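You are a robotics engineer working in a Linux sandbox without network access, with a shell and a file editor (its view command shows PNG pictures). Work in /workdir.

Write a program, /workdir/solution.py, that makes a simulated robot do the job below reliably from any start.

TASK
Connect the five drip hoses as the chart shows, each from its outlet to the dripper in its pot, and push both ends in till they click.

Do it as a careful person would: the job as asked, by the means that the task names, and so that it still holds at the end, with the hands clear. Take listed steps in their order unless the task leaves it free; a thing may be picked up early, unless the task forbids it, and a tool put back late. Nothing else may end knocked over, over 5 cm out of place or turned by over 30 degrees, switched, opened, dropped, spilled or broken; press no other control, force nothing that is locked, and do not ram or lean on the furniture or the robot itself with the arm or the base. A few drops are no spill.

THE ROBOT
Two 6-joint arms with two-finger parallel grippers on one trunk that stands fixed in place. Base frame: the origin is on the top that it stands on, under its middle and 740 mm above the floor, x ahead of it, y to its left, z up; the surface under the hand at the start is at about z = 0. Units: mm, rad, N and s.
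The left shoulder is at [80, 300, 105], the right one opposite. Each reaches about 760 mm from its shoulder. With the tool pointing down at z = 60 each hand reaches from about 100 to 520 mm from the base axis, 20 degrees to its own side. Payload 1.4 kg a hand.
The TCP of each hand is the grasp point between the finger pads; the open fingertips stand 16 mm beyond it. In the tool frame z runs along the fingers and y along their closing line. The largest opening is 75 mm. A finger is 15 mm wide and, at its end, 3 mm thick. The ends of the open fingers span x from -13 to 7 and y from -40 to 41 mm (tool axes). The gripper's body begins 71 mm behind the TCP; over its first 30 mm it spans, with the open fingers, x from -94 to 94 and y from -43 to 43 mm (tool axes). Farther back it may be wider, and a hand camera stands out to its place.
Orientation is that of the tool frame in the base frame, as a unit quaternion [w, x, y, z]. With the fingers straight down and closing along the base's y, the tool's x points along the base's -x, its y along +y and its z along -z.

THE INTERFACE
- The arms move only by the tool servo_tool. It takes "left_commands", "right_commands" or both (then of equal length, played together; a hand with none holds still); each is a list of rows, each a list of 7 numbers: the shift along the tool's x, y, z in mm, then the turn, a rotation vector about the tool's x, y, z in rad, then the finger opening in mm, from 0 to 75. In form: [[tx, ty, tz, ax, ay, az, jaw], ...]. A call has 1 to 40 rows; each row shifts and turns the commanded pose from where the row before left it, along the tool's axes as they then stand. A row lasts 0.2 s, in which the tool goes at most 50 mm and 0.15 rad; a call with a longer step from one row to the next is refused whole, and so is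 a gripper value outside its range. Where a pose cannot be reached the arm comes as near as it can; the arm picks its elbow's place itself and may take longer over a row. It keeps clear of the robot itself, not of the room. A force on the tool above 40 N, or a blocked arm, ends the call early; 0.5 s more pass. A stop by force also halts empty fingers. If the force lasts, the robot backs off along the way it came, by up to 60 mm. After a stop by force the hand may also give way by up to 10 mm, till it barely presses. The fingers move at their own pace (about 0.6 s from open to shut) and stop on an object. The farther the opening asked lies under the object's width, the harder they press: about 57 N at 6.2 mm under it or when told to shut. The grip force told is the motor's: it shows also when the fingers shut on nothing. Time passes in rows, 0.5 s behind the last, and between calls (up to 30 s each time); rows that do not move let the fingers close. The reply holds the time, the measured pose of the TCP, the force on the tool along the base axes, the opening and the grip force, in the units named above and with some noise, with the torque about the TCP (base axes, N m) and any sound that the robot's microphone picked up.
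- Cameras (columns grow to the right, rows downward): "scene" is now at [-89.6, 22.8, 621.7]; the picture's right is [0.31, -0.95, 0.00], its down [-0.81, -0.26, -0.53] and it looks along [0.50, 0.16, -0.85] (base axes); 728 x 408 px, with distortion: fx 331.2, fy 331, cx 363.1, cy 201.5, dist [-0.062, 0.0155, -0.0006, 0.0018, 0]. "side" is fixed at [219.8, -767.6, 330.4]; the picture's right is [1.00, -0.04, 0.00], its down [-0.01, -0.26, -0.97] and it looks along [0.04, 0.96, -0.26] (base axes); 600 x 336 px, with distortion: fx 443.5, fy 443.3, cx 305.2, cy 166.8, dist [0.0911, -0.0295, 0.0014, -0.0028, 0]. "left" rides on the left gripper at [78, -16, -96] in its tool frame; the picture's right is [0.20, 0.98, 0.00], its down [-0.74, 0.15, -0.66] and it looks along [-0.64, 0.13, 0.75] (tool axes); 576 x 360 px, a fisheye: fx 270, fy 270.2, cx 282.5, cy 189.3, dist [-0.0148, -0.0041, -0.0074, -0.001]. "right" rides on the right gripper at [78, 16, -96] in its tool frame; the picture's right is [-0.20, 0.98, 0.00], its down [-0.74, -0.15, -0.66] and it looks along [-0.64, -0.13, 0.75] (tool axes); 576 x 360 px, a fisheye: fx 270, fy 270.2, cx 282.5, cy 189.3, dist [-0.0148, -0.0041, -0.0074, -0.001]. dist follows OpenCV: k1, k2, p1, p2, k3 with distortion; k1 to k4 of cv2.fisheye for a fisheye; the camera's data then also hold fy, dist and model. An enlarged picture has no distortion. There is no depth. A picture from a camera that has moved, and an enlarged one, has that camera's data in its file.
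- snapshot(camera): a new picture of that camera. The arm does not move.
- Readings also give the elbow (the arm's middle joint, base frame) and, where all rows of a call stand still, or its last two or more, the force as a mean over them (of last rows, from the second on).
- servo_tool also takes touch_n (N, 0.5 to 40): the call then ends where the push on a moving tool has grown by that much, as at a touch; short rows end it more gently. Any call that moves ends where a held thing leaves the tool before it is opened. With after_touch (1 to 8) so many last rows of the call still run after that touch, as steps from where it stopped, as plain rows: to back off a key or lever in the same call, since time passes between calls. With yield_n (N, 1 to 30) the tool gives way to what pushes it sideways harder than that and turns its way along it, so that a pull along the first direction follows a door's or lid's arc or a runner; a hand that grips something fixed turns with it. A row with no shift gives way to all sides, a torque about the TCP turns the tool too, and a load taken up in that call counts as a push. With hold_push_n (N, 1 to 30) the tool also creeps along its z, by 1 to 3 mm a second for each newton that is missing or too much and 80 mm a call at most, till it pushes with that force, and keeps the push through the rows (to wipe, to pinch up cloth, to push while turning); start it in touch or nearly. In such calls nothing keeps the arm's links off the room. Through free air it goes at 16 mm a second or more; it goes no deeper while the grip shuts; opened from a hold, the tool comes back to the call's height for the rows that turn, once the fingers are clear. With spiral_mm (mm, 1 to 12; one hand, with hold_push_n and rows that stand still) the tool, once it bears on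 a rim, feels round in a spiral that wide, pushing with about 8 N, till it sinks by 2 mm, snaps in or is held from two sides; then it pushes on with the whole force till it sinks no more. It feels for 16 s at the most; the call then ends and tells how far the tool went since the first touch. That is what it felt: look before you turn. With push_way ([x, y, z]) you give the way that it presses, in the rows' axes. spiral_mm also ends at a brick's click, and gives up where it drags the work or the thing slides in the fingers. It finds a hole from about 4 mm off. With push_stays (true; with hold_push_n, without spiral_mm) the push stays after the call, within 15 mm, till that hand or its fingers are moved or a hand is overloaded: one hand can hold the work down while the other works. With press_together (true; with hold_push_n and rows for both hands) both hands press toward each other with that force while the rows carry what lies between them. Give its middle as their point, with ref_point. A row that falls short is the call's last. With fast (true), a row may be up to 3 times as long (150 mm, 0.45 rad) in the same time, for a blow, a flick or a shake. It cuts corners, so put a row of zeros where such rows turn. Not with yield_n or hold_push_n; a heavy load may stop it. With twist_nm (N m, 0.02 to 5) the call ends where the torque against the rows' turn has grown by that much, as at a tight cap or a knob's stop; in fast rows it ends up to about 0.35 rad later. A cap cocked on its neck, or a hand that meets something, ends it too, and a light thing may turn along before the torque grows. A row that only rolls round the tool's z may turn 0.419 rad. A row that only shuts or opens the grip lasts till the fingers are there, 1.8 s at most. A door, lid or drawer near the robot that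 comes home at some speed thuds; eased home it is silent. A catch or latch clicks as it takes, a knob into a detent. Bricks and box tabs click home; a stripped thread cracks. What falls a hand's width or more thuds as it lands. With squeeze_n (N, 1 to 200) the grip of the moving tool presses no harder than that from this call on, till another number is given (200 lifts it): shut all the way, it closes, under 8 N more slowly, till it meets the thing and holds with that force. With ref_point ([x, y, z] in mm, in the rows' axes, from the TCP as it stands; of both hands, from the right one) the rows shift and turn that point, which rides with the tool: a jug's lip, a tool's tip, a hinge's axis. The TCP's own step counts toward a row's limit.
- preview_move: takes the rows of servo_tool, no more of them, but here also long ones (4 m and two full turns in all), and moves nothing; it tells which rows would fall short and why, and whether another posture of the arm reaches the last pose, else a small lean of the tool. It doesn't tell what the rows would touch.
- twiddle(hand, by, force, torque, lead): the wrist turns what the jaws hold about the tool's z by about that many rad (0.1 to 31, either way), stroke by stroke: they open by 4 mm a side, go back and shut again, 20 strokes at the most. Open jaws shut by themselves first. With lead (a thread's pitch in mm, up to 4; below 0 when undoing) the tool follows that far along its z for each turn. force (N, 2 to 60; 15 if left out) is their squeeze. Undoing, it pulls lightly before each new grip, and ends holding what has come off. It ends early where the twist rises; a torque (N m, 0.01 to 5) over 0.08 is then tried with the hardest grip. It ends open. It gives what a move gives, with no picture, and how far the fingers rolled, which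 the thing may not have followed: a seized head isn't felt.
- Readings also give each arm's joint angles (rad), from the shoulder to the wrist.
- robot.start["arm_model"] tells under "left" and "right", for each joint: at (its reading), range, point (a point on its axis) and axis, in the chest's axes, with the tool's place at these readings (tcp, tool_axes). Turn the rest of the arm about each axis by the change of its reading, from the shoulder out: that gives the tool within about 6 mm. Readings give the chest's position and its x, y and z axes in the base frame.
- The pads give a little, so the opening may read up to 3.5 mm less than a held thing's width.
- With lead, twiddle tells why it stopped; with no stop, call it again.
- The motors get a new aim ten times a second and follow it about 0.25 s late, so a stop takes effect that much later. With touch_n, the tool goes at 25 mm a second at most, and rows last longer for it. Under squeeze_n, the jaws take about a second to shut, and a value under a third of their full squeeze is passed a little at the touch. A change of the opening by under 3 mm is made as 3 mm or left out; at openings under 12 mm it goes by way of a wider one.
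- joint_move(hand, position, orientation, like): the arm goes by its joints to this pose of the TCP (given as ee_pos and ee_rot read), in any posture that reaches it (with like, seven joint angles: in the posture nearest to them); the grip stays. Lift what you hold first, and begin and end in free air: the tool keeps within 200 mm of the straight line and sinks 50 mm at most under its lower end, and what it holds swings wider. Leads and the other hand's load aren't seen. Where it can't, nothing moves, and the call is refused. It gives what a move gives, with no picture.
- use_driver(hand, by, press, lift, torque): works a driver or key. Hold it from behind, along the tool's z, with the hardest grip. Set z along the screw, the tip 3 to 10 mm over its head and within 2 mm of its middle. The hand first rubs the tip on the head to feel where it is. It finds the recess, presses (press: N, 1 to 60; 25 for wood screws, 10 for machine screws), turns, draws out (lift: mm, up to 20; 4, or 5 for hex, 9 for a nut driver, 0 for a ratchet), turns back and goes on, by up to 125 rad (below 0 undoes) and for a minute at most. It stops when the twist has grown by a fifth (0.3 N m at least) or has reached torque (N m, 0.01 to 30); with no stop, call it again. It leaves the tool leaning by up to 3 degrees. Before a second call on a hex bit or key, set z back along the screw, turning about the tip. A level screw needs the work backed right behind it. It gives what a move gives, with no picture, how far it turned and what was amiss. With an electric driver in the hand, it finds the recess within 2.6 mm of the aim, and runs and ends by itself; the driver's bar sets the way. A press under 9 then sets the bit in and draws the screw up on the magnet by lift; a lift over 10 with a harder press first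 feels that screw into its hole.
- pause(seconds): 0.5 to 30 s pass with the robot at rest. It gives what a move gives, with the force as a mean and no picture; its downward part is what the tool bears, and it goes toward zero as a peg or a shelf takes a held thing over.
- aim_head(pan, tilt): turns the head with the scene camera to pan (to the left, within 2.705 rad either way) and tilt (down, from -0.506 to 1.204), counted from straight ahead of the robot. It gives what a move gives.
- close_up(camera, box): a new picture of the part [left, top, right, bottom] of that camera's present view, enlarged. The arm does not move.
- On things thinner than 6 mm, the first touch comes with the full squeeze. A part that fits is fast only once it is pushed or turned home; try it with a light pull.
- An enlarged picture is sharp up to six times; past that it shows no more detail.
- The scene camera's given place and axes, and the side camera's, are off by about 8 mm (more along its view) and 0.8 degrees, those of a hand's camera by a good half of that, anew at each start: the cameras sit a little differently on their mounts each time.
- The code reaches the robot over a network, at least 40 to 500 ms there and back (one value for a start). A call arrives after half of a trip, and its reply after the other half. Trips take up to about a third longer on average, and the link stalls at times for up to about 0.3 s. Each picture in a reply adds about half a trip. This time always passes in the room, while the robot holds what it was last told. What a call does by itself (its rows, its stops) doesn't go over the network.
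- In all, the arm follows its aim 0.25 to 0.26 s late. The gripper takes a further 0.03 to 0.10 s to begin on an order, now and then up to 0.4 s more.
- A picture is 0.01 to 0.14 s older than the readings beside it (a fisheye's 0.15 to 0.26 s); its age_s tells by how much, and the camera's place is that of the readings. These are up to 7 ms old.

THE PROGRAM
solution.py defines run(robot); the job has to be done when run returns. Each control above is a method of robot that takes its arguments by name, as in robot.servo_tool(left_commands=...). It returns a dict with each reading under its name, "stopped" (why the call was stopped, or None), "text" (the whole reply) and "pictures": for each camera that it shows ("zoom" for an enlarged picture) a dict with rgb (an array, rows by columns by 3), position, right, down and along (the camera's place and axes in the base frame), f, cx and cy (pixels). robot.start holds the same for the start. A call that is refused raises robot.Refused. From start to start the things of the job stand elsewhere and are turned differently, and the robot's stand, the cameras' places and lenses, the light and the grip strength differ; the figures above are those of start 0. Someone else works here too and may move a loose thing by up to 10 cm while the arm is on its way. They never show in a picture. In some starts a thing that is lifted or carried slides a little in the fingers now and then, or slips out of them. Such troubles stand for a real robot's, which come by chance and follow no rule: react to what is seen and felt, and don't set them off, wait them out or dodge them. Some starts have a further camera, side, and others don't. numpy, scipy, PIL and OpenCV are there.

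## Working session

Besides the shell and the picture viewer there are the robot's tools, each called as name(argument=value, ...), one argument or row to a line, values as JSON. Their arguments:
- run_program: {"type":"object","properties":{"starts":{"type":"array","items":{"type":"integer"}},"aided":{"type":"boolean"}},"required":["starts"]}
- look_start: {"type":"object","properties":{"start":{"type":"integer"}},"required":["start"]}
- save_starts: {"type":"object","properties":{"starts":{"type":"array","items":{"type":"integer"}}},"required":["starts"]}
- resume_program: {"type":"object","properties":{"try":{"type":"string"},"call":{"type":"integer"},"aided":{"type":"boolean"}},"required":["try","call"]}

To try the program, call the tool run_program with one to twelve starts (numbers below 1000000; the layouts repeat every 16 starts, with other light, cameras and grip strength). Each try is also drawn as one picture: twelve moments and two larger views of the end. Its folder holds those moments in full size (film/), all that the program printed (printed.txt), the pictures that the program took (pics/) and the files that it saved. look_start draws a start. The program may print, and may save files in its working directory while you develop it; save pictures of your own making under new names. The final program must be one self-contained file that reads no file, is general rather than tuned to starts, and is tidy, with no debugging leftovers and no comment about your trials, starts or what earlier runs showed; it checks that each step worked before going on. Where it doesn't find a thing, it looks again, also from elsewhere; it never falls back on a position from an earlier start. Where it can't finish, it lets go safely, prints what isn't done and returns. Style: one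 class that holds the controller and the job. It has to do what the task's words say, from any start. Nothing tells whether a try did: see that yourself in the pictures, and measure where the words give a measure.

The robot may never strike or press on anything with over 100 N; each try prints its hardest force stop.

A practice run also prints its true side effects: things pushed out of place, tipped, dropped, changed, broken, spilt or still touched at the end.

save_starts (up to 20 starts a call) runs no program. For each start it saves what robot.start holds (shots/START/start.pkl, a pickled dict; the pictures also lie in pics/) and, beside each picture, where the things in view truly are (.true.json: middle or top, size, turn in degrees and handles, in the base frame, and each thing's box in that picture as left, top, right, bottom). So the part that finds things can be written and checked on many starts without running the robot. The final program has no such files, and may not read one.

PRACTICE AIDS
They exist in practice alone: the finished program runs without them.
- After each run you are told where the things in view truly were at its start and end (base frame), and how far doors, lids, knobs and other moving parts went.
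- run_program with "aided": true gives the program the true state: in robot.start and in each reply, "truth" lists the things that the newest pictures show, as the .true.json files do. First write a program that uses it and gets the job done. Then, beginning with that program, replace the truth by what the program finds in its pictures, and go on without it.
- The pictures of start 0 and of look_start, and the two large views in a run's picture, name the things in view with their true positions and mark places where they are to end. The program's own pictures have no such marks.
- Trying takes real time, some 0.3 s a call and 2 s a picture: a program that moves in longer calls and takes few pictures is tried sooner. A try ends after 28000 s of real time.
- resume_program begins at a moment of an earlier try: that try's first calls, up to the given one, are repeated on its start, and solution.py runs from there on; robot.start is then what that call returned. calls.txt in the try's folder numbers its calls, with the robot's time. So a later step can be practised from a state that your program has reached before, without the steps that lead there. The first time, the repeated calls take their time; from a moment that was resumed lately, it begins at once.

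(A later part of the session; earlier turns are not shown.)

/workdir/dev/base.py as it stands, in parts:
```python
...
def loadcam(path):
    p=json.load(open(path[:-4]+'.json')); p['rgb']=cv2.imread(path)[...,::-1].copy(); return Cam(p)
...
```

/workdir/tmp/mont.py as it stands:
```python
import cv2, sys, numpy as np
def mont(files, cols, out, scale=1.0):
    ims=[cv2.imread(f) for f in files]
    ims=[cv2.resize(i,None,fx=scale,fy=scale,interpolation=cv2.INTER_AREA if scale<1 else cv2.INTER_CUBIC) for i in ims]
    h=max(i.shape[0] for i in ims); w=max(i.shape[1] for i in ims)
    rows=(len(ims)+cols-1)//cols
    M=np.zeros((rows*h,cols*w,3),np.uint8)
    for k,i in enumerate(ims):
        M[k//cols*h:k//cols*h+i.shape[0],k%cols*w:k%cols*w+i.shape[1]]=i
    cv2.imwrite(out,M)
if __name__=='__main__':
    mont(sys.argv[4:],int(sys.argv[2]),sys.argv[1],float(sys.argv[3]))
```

View /workdir/tmp/a.png

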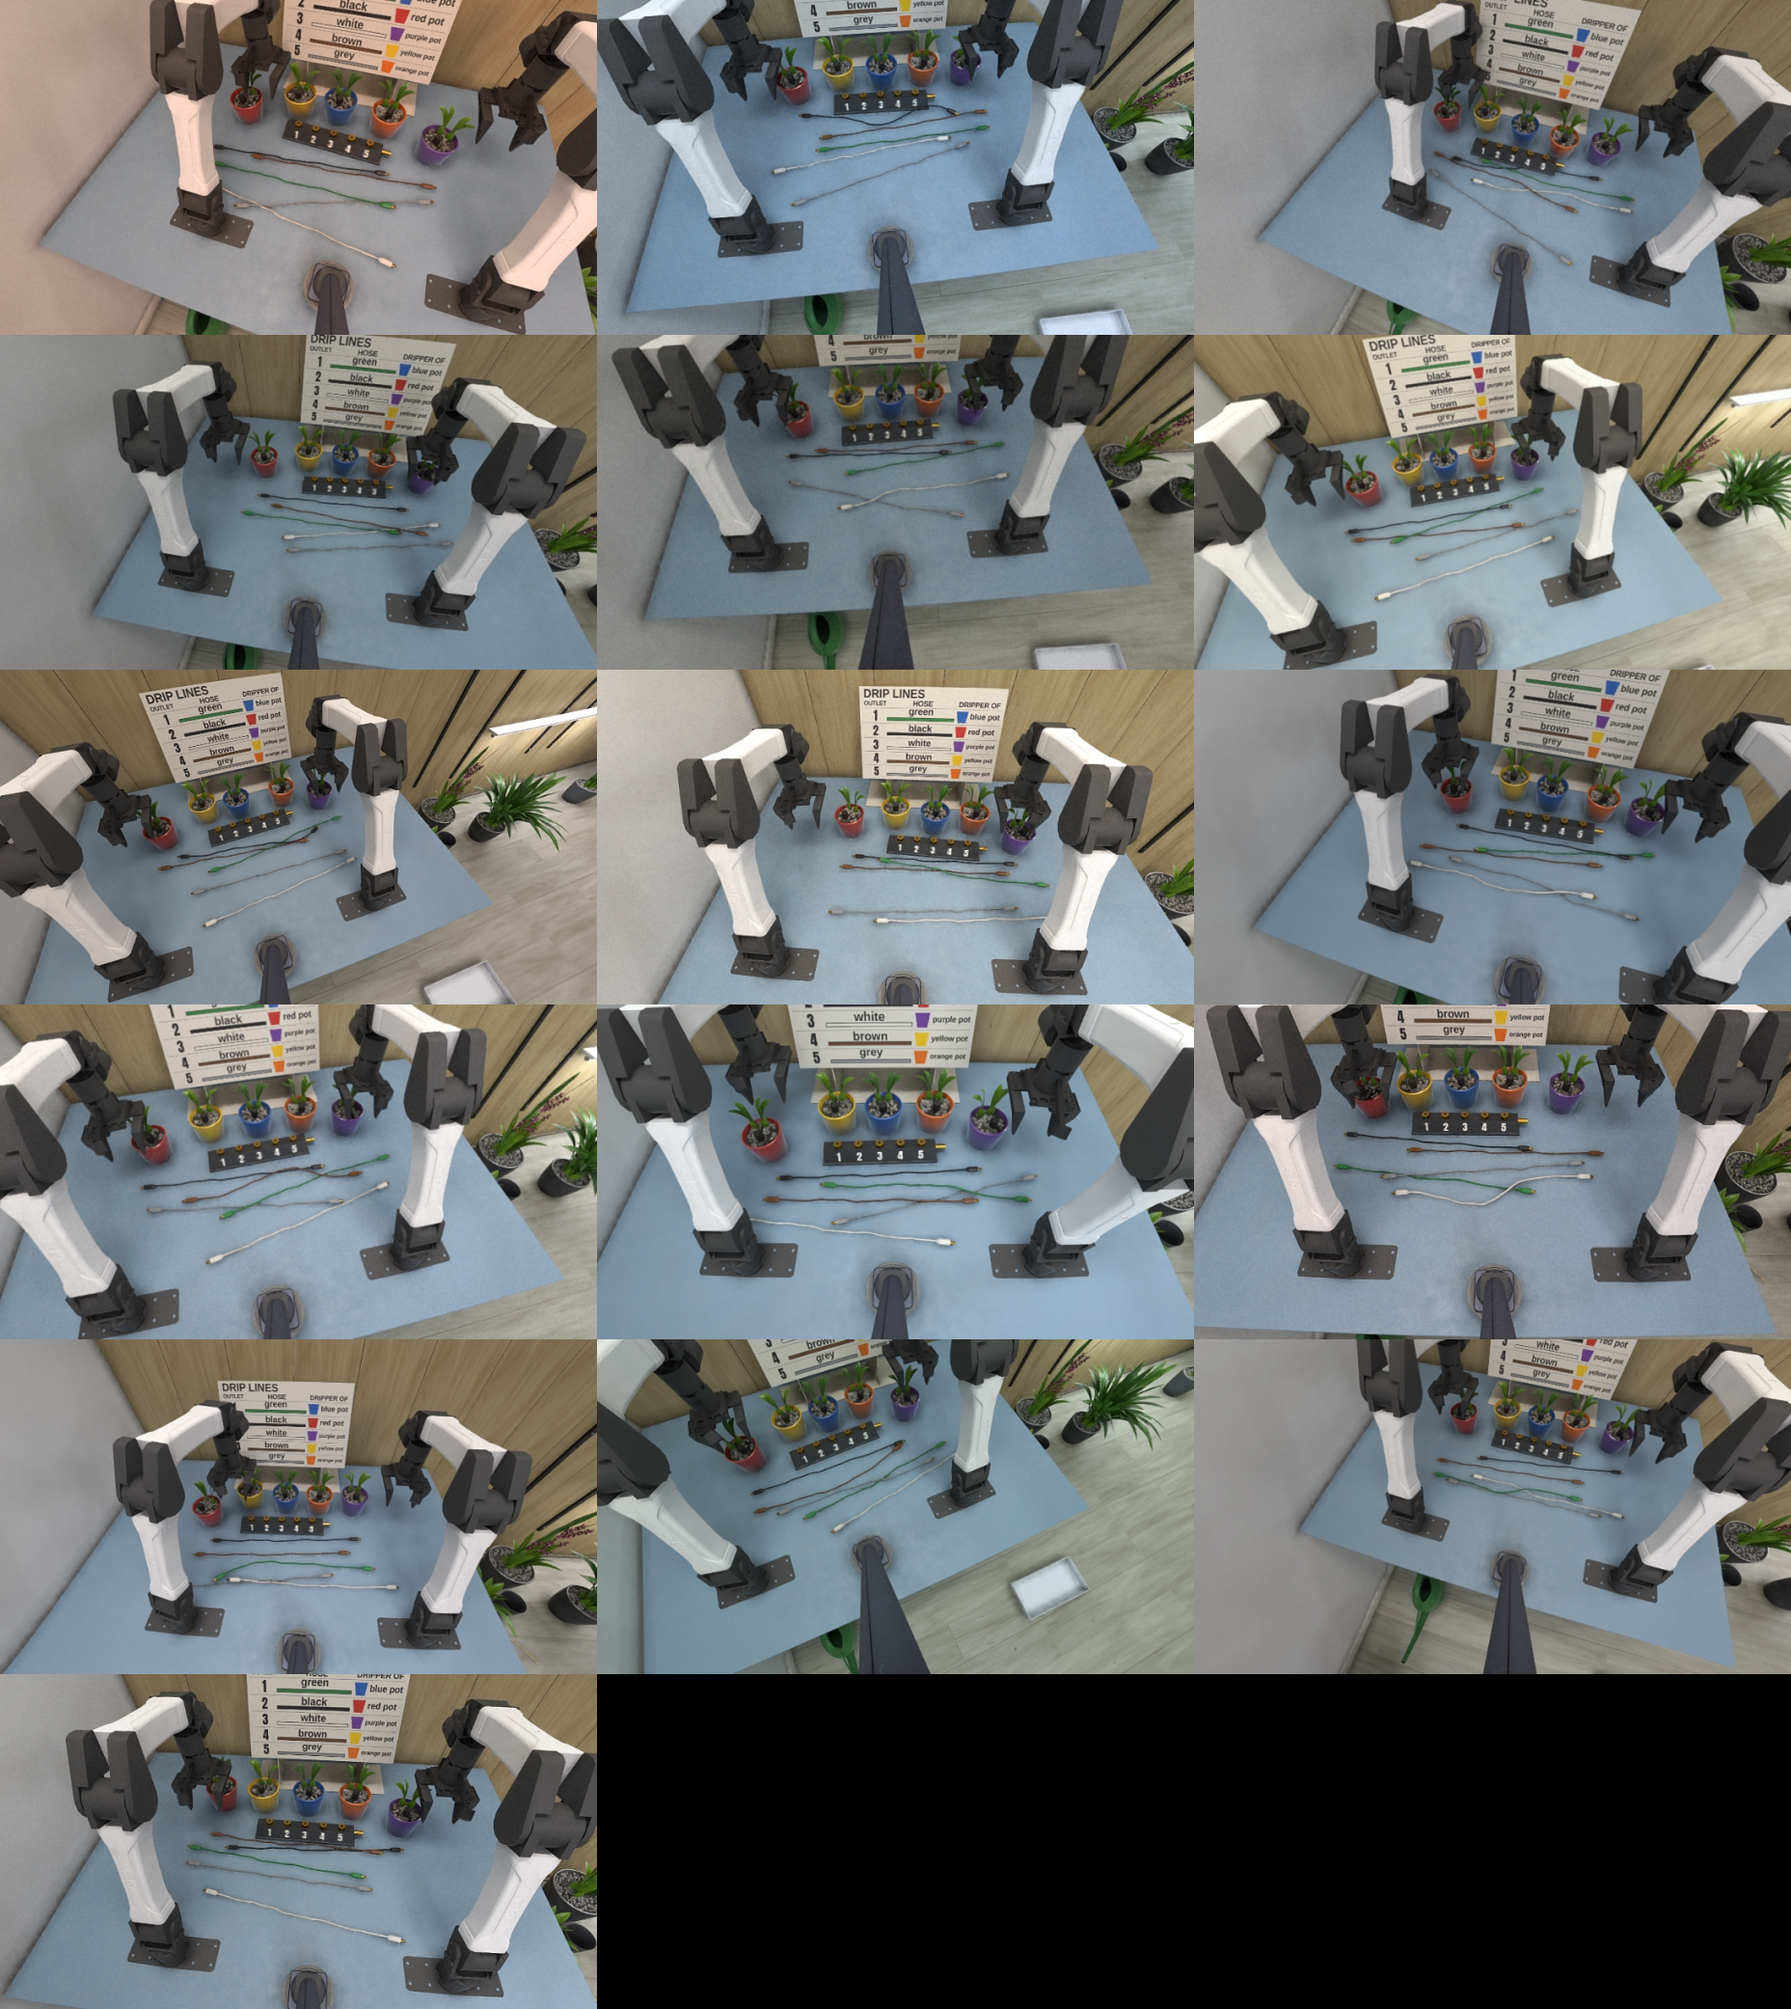

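```bash
cd /workdir && python3 -c "
import pickle,json
L,S=pickle.load(open('runs/015_start0/cal.pkl','rb'))
print(S.keys())
print(L[0][1])
print({k:v for k,v in L[0][2].items() if k!='truth'})
seen=set()
for h,p,r in L:
  for t in r['truth']:
    k=(t['name'],tuple(t.get('centre',t.get('top',[]))))
    if k not in seen: seen.add(k); print({a:b for a,b in t.items() if a not in ('points','box')})
print(json.load(open('runs/015_start0/pics/010_zoom.json')))
print(json.load(open('runs/015_start0/pics/009_scene.json')))
" | cut -c1-700; python3 tmp/mont.py tmp/b.png 3 1 $(ls runs/015_start1/pics/*_right.png | grep -v 000_ | tail -9)  $(ls runs/015_start2/pics/*_left.png | grep -v 000_ | tail -6)
```

```text
dict_keys(['stopped', 'text', 't', 'left_ee_pos', 'left_ee_rot', 'left_wrist_force', 'left_ft_torque', 'left_grip_width', 'left_grasp_force', 'left_joint angles', 'left_elbow', 'right_ee_pos', 'right_ee_rot', 'right_wrist_force', 'right_ft_torque', 'right_grip_width', 'right_grasp_force', 'right_joint angles', 'right_elbow', 'chest position', 'chest axes', 'head pan, tilt', 'truth', 'arm_model'])
{'position': array([186. , 184.2, 255.5]), 'right': array([-0.1782,  0.98  , -0.0885]), 'down': array([0.3957, 0.1537, 0.9054]), 'along': array([ 0.901 ,  0.1264, -0.4152]), 'f': 270.0, 'cx': 282.5, 'cy': 189.3, 'fy': 270.2, 'dist': array([-0.0148, -0.0041, -0.0074, -0.001 ]), 'model': 'fisheye', 'age_s': 0.18}
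{'stopped': None, 't': 14.3, 'left_ee_pos': [297.6, 199.8, 200.9], 'left_ee_rot': [0.215, 0.001, 0.977, -0.002], 'left_wrist_force': [-1.1, 1.8, -2.0], 'left_ft_torque': [-0.04, -0.02, -0.06], 'left_grip_width': 74.9, 'left_grasp_force': 0.0, 'left_joint angles': [0.447, -0.225, 0.0, 1.73, 1.239, 1.749, 0.408], 'left_elbow': [24.9, 317.2, 361.9], 'right_ee_pos': [182.3, -523.3, 193.2], 'right_ee_rot': [0.23, 0.464, 0.846, -0.129], 'right_wrist_force': [1.6, -0.9, 1.4], 'right_ft_torque': [-0.08, -0.04, -0.07], 'right_grip_width': 74.9, 'right_grasp_force': 0.0, 'right_joint angles': [-1.08, -0.356, 0.0, 1.885, 1.079, 1.534, -0.068], 'right_elbow': [25.9, -235.9, 351.9], "left joints allow a 
{'name': 'green drip hose', 'centre': [222.0, 130.0, 3.0], 'corners': [[225.0, -78.0, 6.0], [216.0, 338.0, 6.0], [216.0, 338.0, 6.0], [225.0, -78.0, 6.0]], 'top_z': 6.0}
{'name': 'green hose connector', 'centre': [216.0, 356.0, 6.0], 'size': [12.0, 12.0, 39.0], 'yaw': -179.0, 'tilt': 90, 'foot_top_z': [0.0, 12.0]}
{'name': 'green hose connector', 'centre': [226.0, -96.0, 6.0], 'size': [12.0, 12.0, 39.0], 'yaw': -172.0, 'tilt': 90, 'foot_top_z': [0.0, 12.0]}
{'name': 'black drip hose', 'centre': [290.0, 157.0, 3.0], 'corners': [[311.0, -50.0, 6.0], [268.0, 364.0, 6.0], [268.0, 364.0, 6.0], [311.0, -50.0, 6.0]], 'top_z': 6.0}
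{'name': 'black hose connector', 'centre': [266.0, 382.0, 6.0], 'size': [12.0, 12.0, 39.0], 'yaw': -175.0, 'tilt': 90, 'foot_top_z': [0.0, 12.0]}
{'name': 'black hose connector', 'centre': [313.0, -69.0, 6.0], 'size': [12.0, 12.0, 39.0], 'yaw': -175.0, 'tilt': 90, 'foot_top_z': [0.0, 12.0]}
{'name': 'white drip hose', 'centre': [122.0, 111.0, 3.0], 'corners': [[151.0, 317.0, 6.0], [151.0, 317.0, 6.0], [93.0, -95.0, 6.0], [93.0, -95.0, 6.0]], 'top_z': 6.0}
{'name': 'white hose connector', 'centre': [154.0, 335.0, 6.0], 'size': [12.0, 12.0, 39.0], 'yaw': 171.0, 'tilt': 90, 'foot_top_z': [0.0, 12.0]}
{'name': 'white hose connector', 'centre': [90.0, -114.0, 6.0], 'size': [12.0, 12.0, 39.0], 'yaw': 172.0, 'tilt': 90, 'foot_top_z': [0.0, 12.0]}
{'name': 'brown drip hose', 'centre': [288.0, 37.0, 3.0], 'corners': [[306.0, -170.0, 6.0], [269.0, 244.0, 6.0], [269.0, 244.0, 6.0], [306.0, -170.0, 6.0]], 'top_z': 6.0}
{'name': 'brown hose connector', 'centre': [268.0, 263.0, 6.0], 'size': [12.0, 12.0, 39.0], 'yaw': -175.0, 'tilt': 90, 'foot_top_z': [0.0, 12.0]}
{'name': 'brown hose connector', 'centre': [308.0, -188.0, 6.0], 'size': [12.0, 12.0, 39.0], 'yaw': -175.0, 'tilt': 90, 'foot_top_z': [0.0, 12.0]}
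{'name': 'grey drip hose', 'centre': [196.0, 32.0, 3.0], 'corners': [[257.0, -167.0, 6.0], [128.0, 229.0, 6.0], [128.0, 229.0, 6.0], [257.0, -167.0, 6.0]], 'top_z': 7.0}
{'name': 'grey hose connector', 'centre': [122.0, 246.0, 6.0], 'size': [12.0, 12.0, 39.0], 'yaw': -89.0, 'tilt': 90, 'foot_top_z': [0.0, 12.0]}
{'name': 'grey hose connector', 'centre': [262.0, -184.0, 6.0], 'size': [12.0, 12.0, 39.0], 'yaw': -164.0, 'tilt': 90, 'foot_top_z': [0.0, 12.0]}
{'name': 'yellow orchid pot', 'centre': [466.0, 199.0, 74.0], 'size': [94.0, 92.0, 149.0], 'yaw': -90.0, 'tilt': 0, 'foot_top_z': [0.0, 149.0]}
{'name': 'drip manifold', 'centre': [369.0, 70.0, 22.0], 'size': [300.0, 52.0, 44.0], 'yaw': -93.0, 'tilt': 0, 'foot_top_z': [0.0, 44.0]}
{'name': 'orange orchid pot', 'centre': [466.0, -50.0, 74.0], 'size': [96.0, 92.0, 149.0], 'yaw': -90.0, 'tilt': 0, 'foot_top_z': [0.0, 149.0]}
{'name': 'blue orchid pot', 'centre': [475.0, 86.0, 74.0], 'size': [95.0, 92.0, 149.0], 'yaw': -93.0, 'tilt': 0, 'foot_top_z': [0.0, 149.0]}
{'name': 'red orchid pot', 'centre': [406.0, 342.0, 74.0], 'size': [95.0, 92.0, 149.0], 'yaw': -89.0, 'tilt': 0, 'foot_top_z': [0.0, 149.0]}
{'name': 'purple orchid pot', 'centre': [411.0, -184.0, 74.0], 'size': [96.0, 92.0, 149.0], 'yaw': -123.0, 'tilt': 0, 'foot_top_z': [0.0, 149.0]}
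{'position': [-81.2, 0.1, 626.9], 'right': [0.0011, -1.0, 0.0], 'down': [-0.8129, -0.0009, -0.5824], 'along': [0.5824, 0.0006, -0.8129], 'f': 936.1, 'cx': 736.8, 'cy': 237.6, 'age_s': 0.108}
{'position': [-81.2, 0.1, 626.9], 'right': [0.0011, -1.0, 0.0], 'down': [-0.8129, -0.0009, -0.5824], 'along': [0.5824, 0.0006, -0.8129], 'f': 331.2, 'cx': 363.1, 'cy': 201.5, 'fy': 331.0, 'dist': [-0.062, 0.0155, -0.0006, 0.0018, 0], 'model': 'radial', 'age_s': 0.087}
```

View /workdir/tmp/b.png

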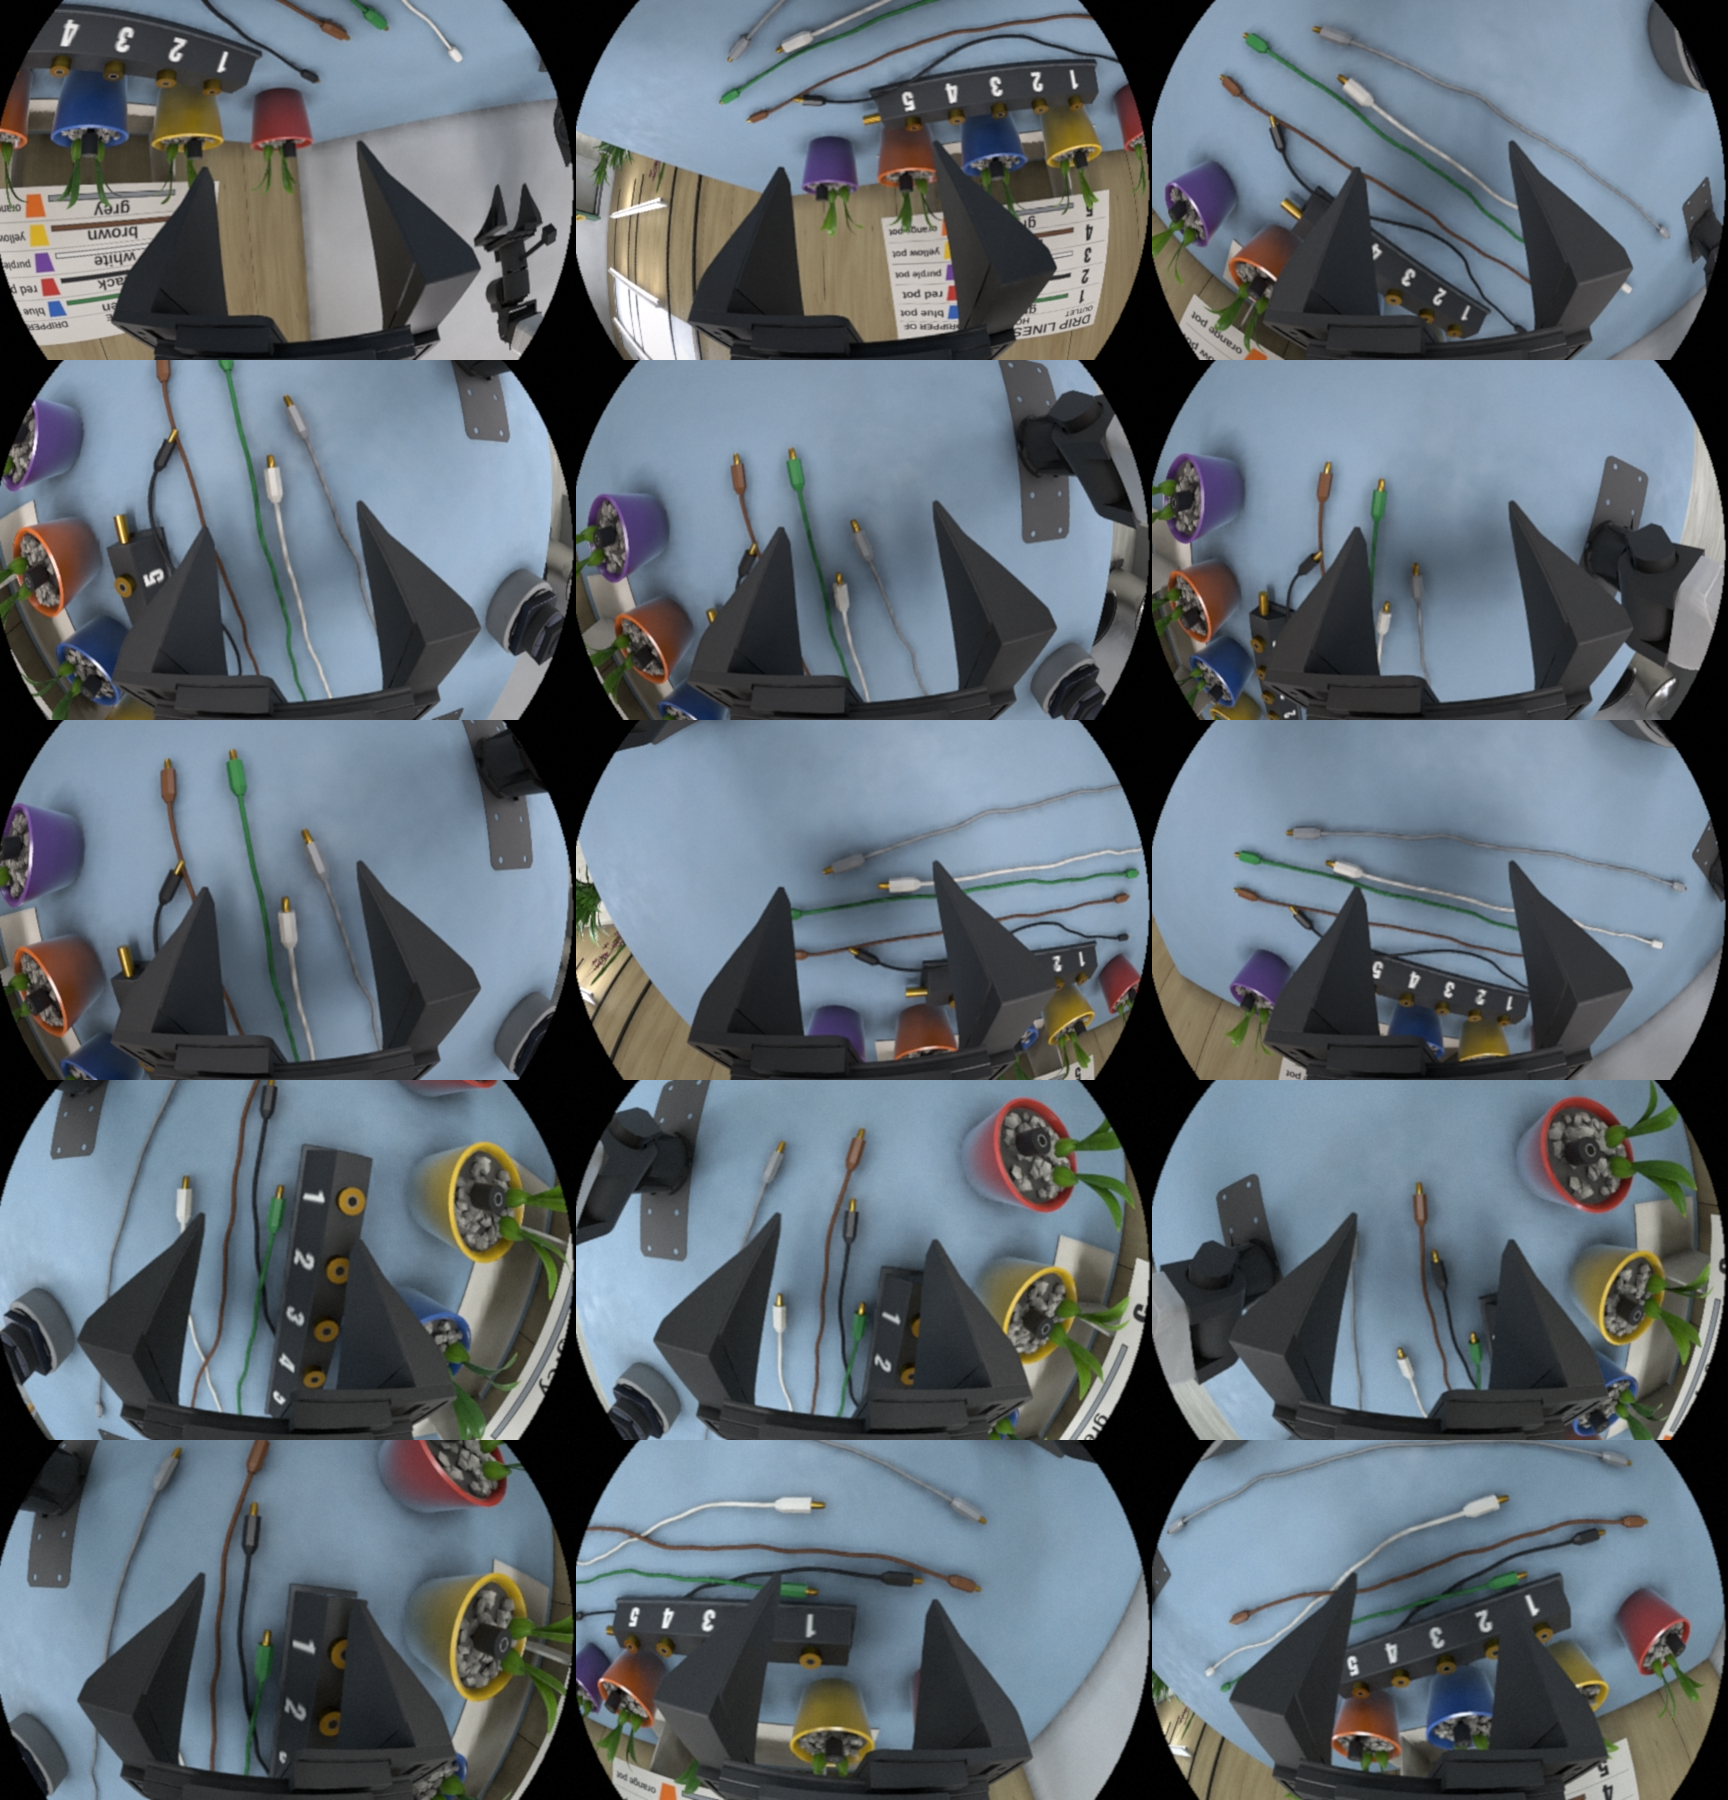

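```bash
cd /workdir && cat > tmp/feat.py <<'EOF'
import sys; sys.path.insert(0,'/workdir/dev')
from base import *
import glob,pickle
def blobs(cam):
    im=cam.rgb.astype(np.float32); g=cv2.GaussianBlur(im,(0,0),0.6)
    v=g.min(-1); out=[]
    zoom=cam.f[0]>500; k=41 if zoom else 23
    op=cv2.morphologyEx(v,cv2.MORPH_OPEN,cv2.getStructuringElement(cv2.MORPH_ELLIPSE,(k//2,k//2)))
    m=((v-op>45)&(op<85)).astype(np.uint8)
    n,lab,st,c=cv2.connectedComponentsWithStats(m)
    for i in range(1,n):
        if st[i,4]<10 or max(st[i,2:4])>60: continue
        mm=(lab==i).astype(np.uint8); ring=cv2.dilate(mm,np.ones((9,9),np.uint8))-cv2.dilate(mm,np.ones((5,5),np.uint8))
        rv=g[ring>0].max(-1)
        if np.percentile(rv,90)<100 and np.percentile(v[mm>0],80)>130:
            d=cv2.dilate(mm,np.ones((3,3),np.uint8))>0; w=(np.maximum(v-np.median(rv),0)*d); ys,xs=np.nonzero(d)
            out.append(('digit',np.array([(w[d]*xs).sum(),(w[d]*ys).sum()])/w.sum()))
    hsv=cv2.cvtColor(g/255,cv2.COLOR_RGB2HSV); H,S,V=hsv[...,0],hsv[...,1],hsv[...,2]
    for name,lo,hi,s in (('blue',200,230,.55),('red',345,370,.55),('purple',260,300,.4),('yellow',38,55,.6),('orange',14,30,.65)):
        m=((((H>lo)&(H<hi))|((H+360>lo)&(H+360<hi)))&(S>s)&(V>.25)).astype(np.uint8)
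        n,lab,st,c=cv2.connectedComponentsWithStats(m)
        for i in range(1,n):
            if st[i,4]<40 or max(st[i,2:4])>70: continue
            mm=(lab==i).astype(np.uint8); ring=cv2.dilate(mm,np.ones((7,7),np.uint8))-cv2.dilate(mm,np.ones((5,5),np.uint8))
            if st[i,0]<3 or st[i,1]<3: continue
            if np.percentile(v[ring>0],8)>120: out.append((name,c[i]))
    m=((H>25)&(H<50)&(S>.55)&(V>.2)).astype(np.uint8)
    cs,hi=cv2.findContours(m,cv2.RETR_CCOMP,cv2.CHAIN_APPROX_NONE)
    for cc,h in zip(cs,hi[0] if hi is not None else []):
        a=cv2.contourArea(cc)
        if h[3]>=0 and 6<a<400:
            M=cv2.moments(cc); out.append(('hole',np.array([M['m10'],M['m01']])/M['m00']))
    n,lab,st,c=cv2.connectedComponentsWithStats(m)
    for i in range(1,n):
        if 12<st[i,4]<250: out.append(('pin',c[i]))
    return out
if __name__=='__main__':
    ims=[]
    for f in sorted(glob.glob('runs/015_start2/pics/*right.png'))[1:16]:
        c=loadcam(f); im=c.rgb[...,::-1].copy()
        for n,p in blobs(c):
            cv2.drawMarker(im,tuple(int(round(x)) for x in p),{'digit':(0,0,255),'hole':(0,255,0),'pin':(255,0,255)}.get(n,(255,255,0)),0,9)
        ims.append(im)
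    cv2.imwrite('tmp/a.png',np.vstack([np.hstack(ims[i:i+3]) for i in range(0,15,3)]))
EOF
python3 tmp/feat.py
```

```text
(no output)
```

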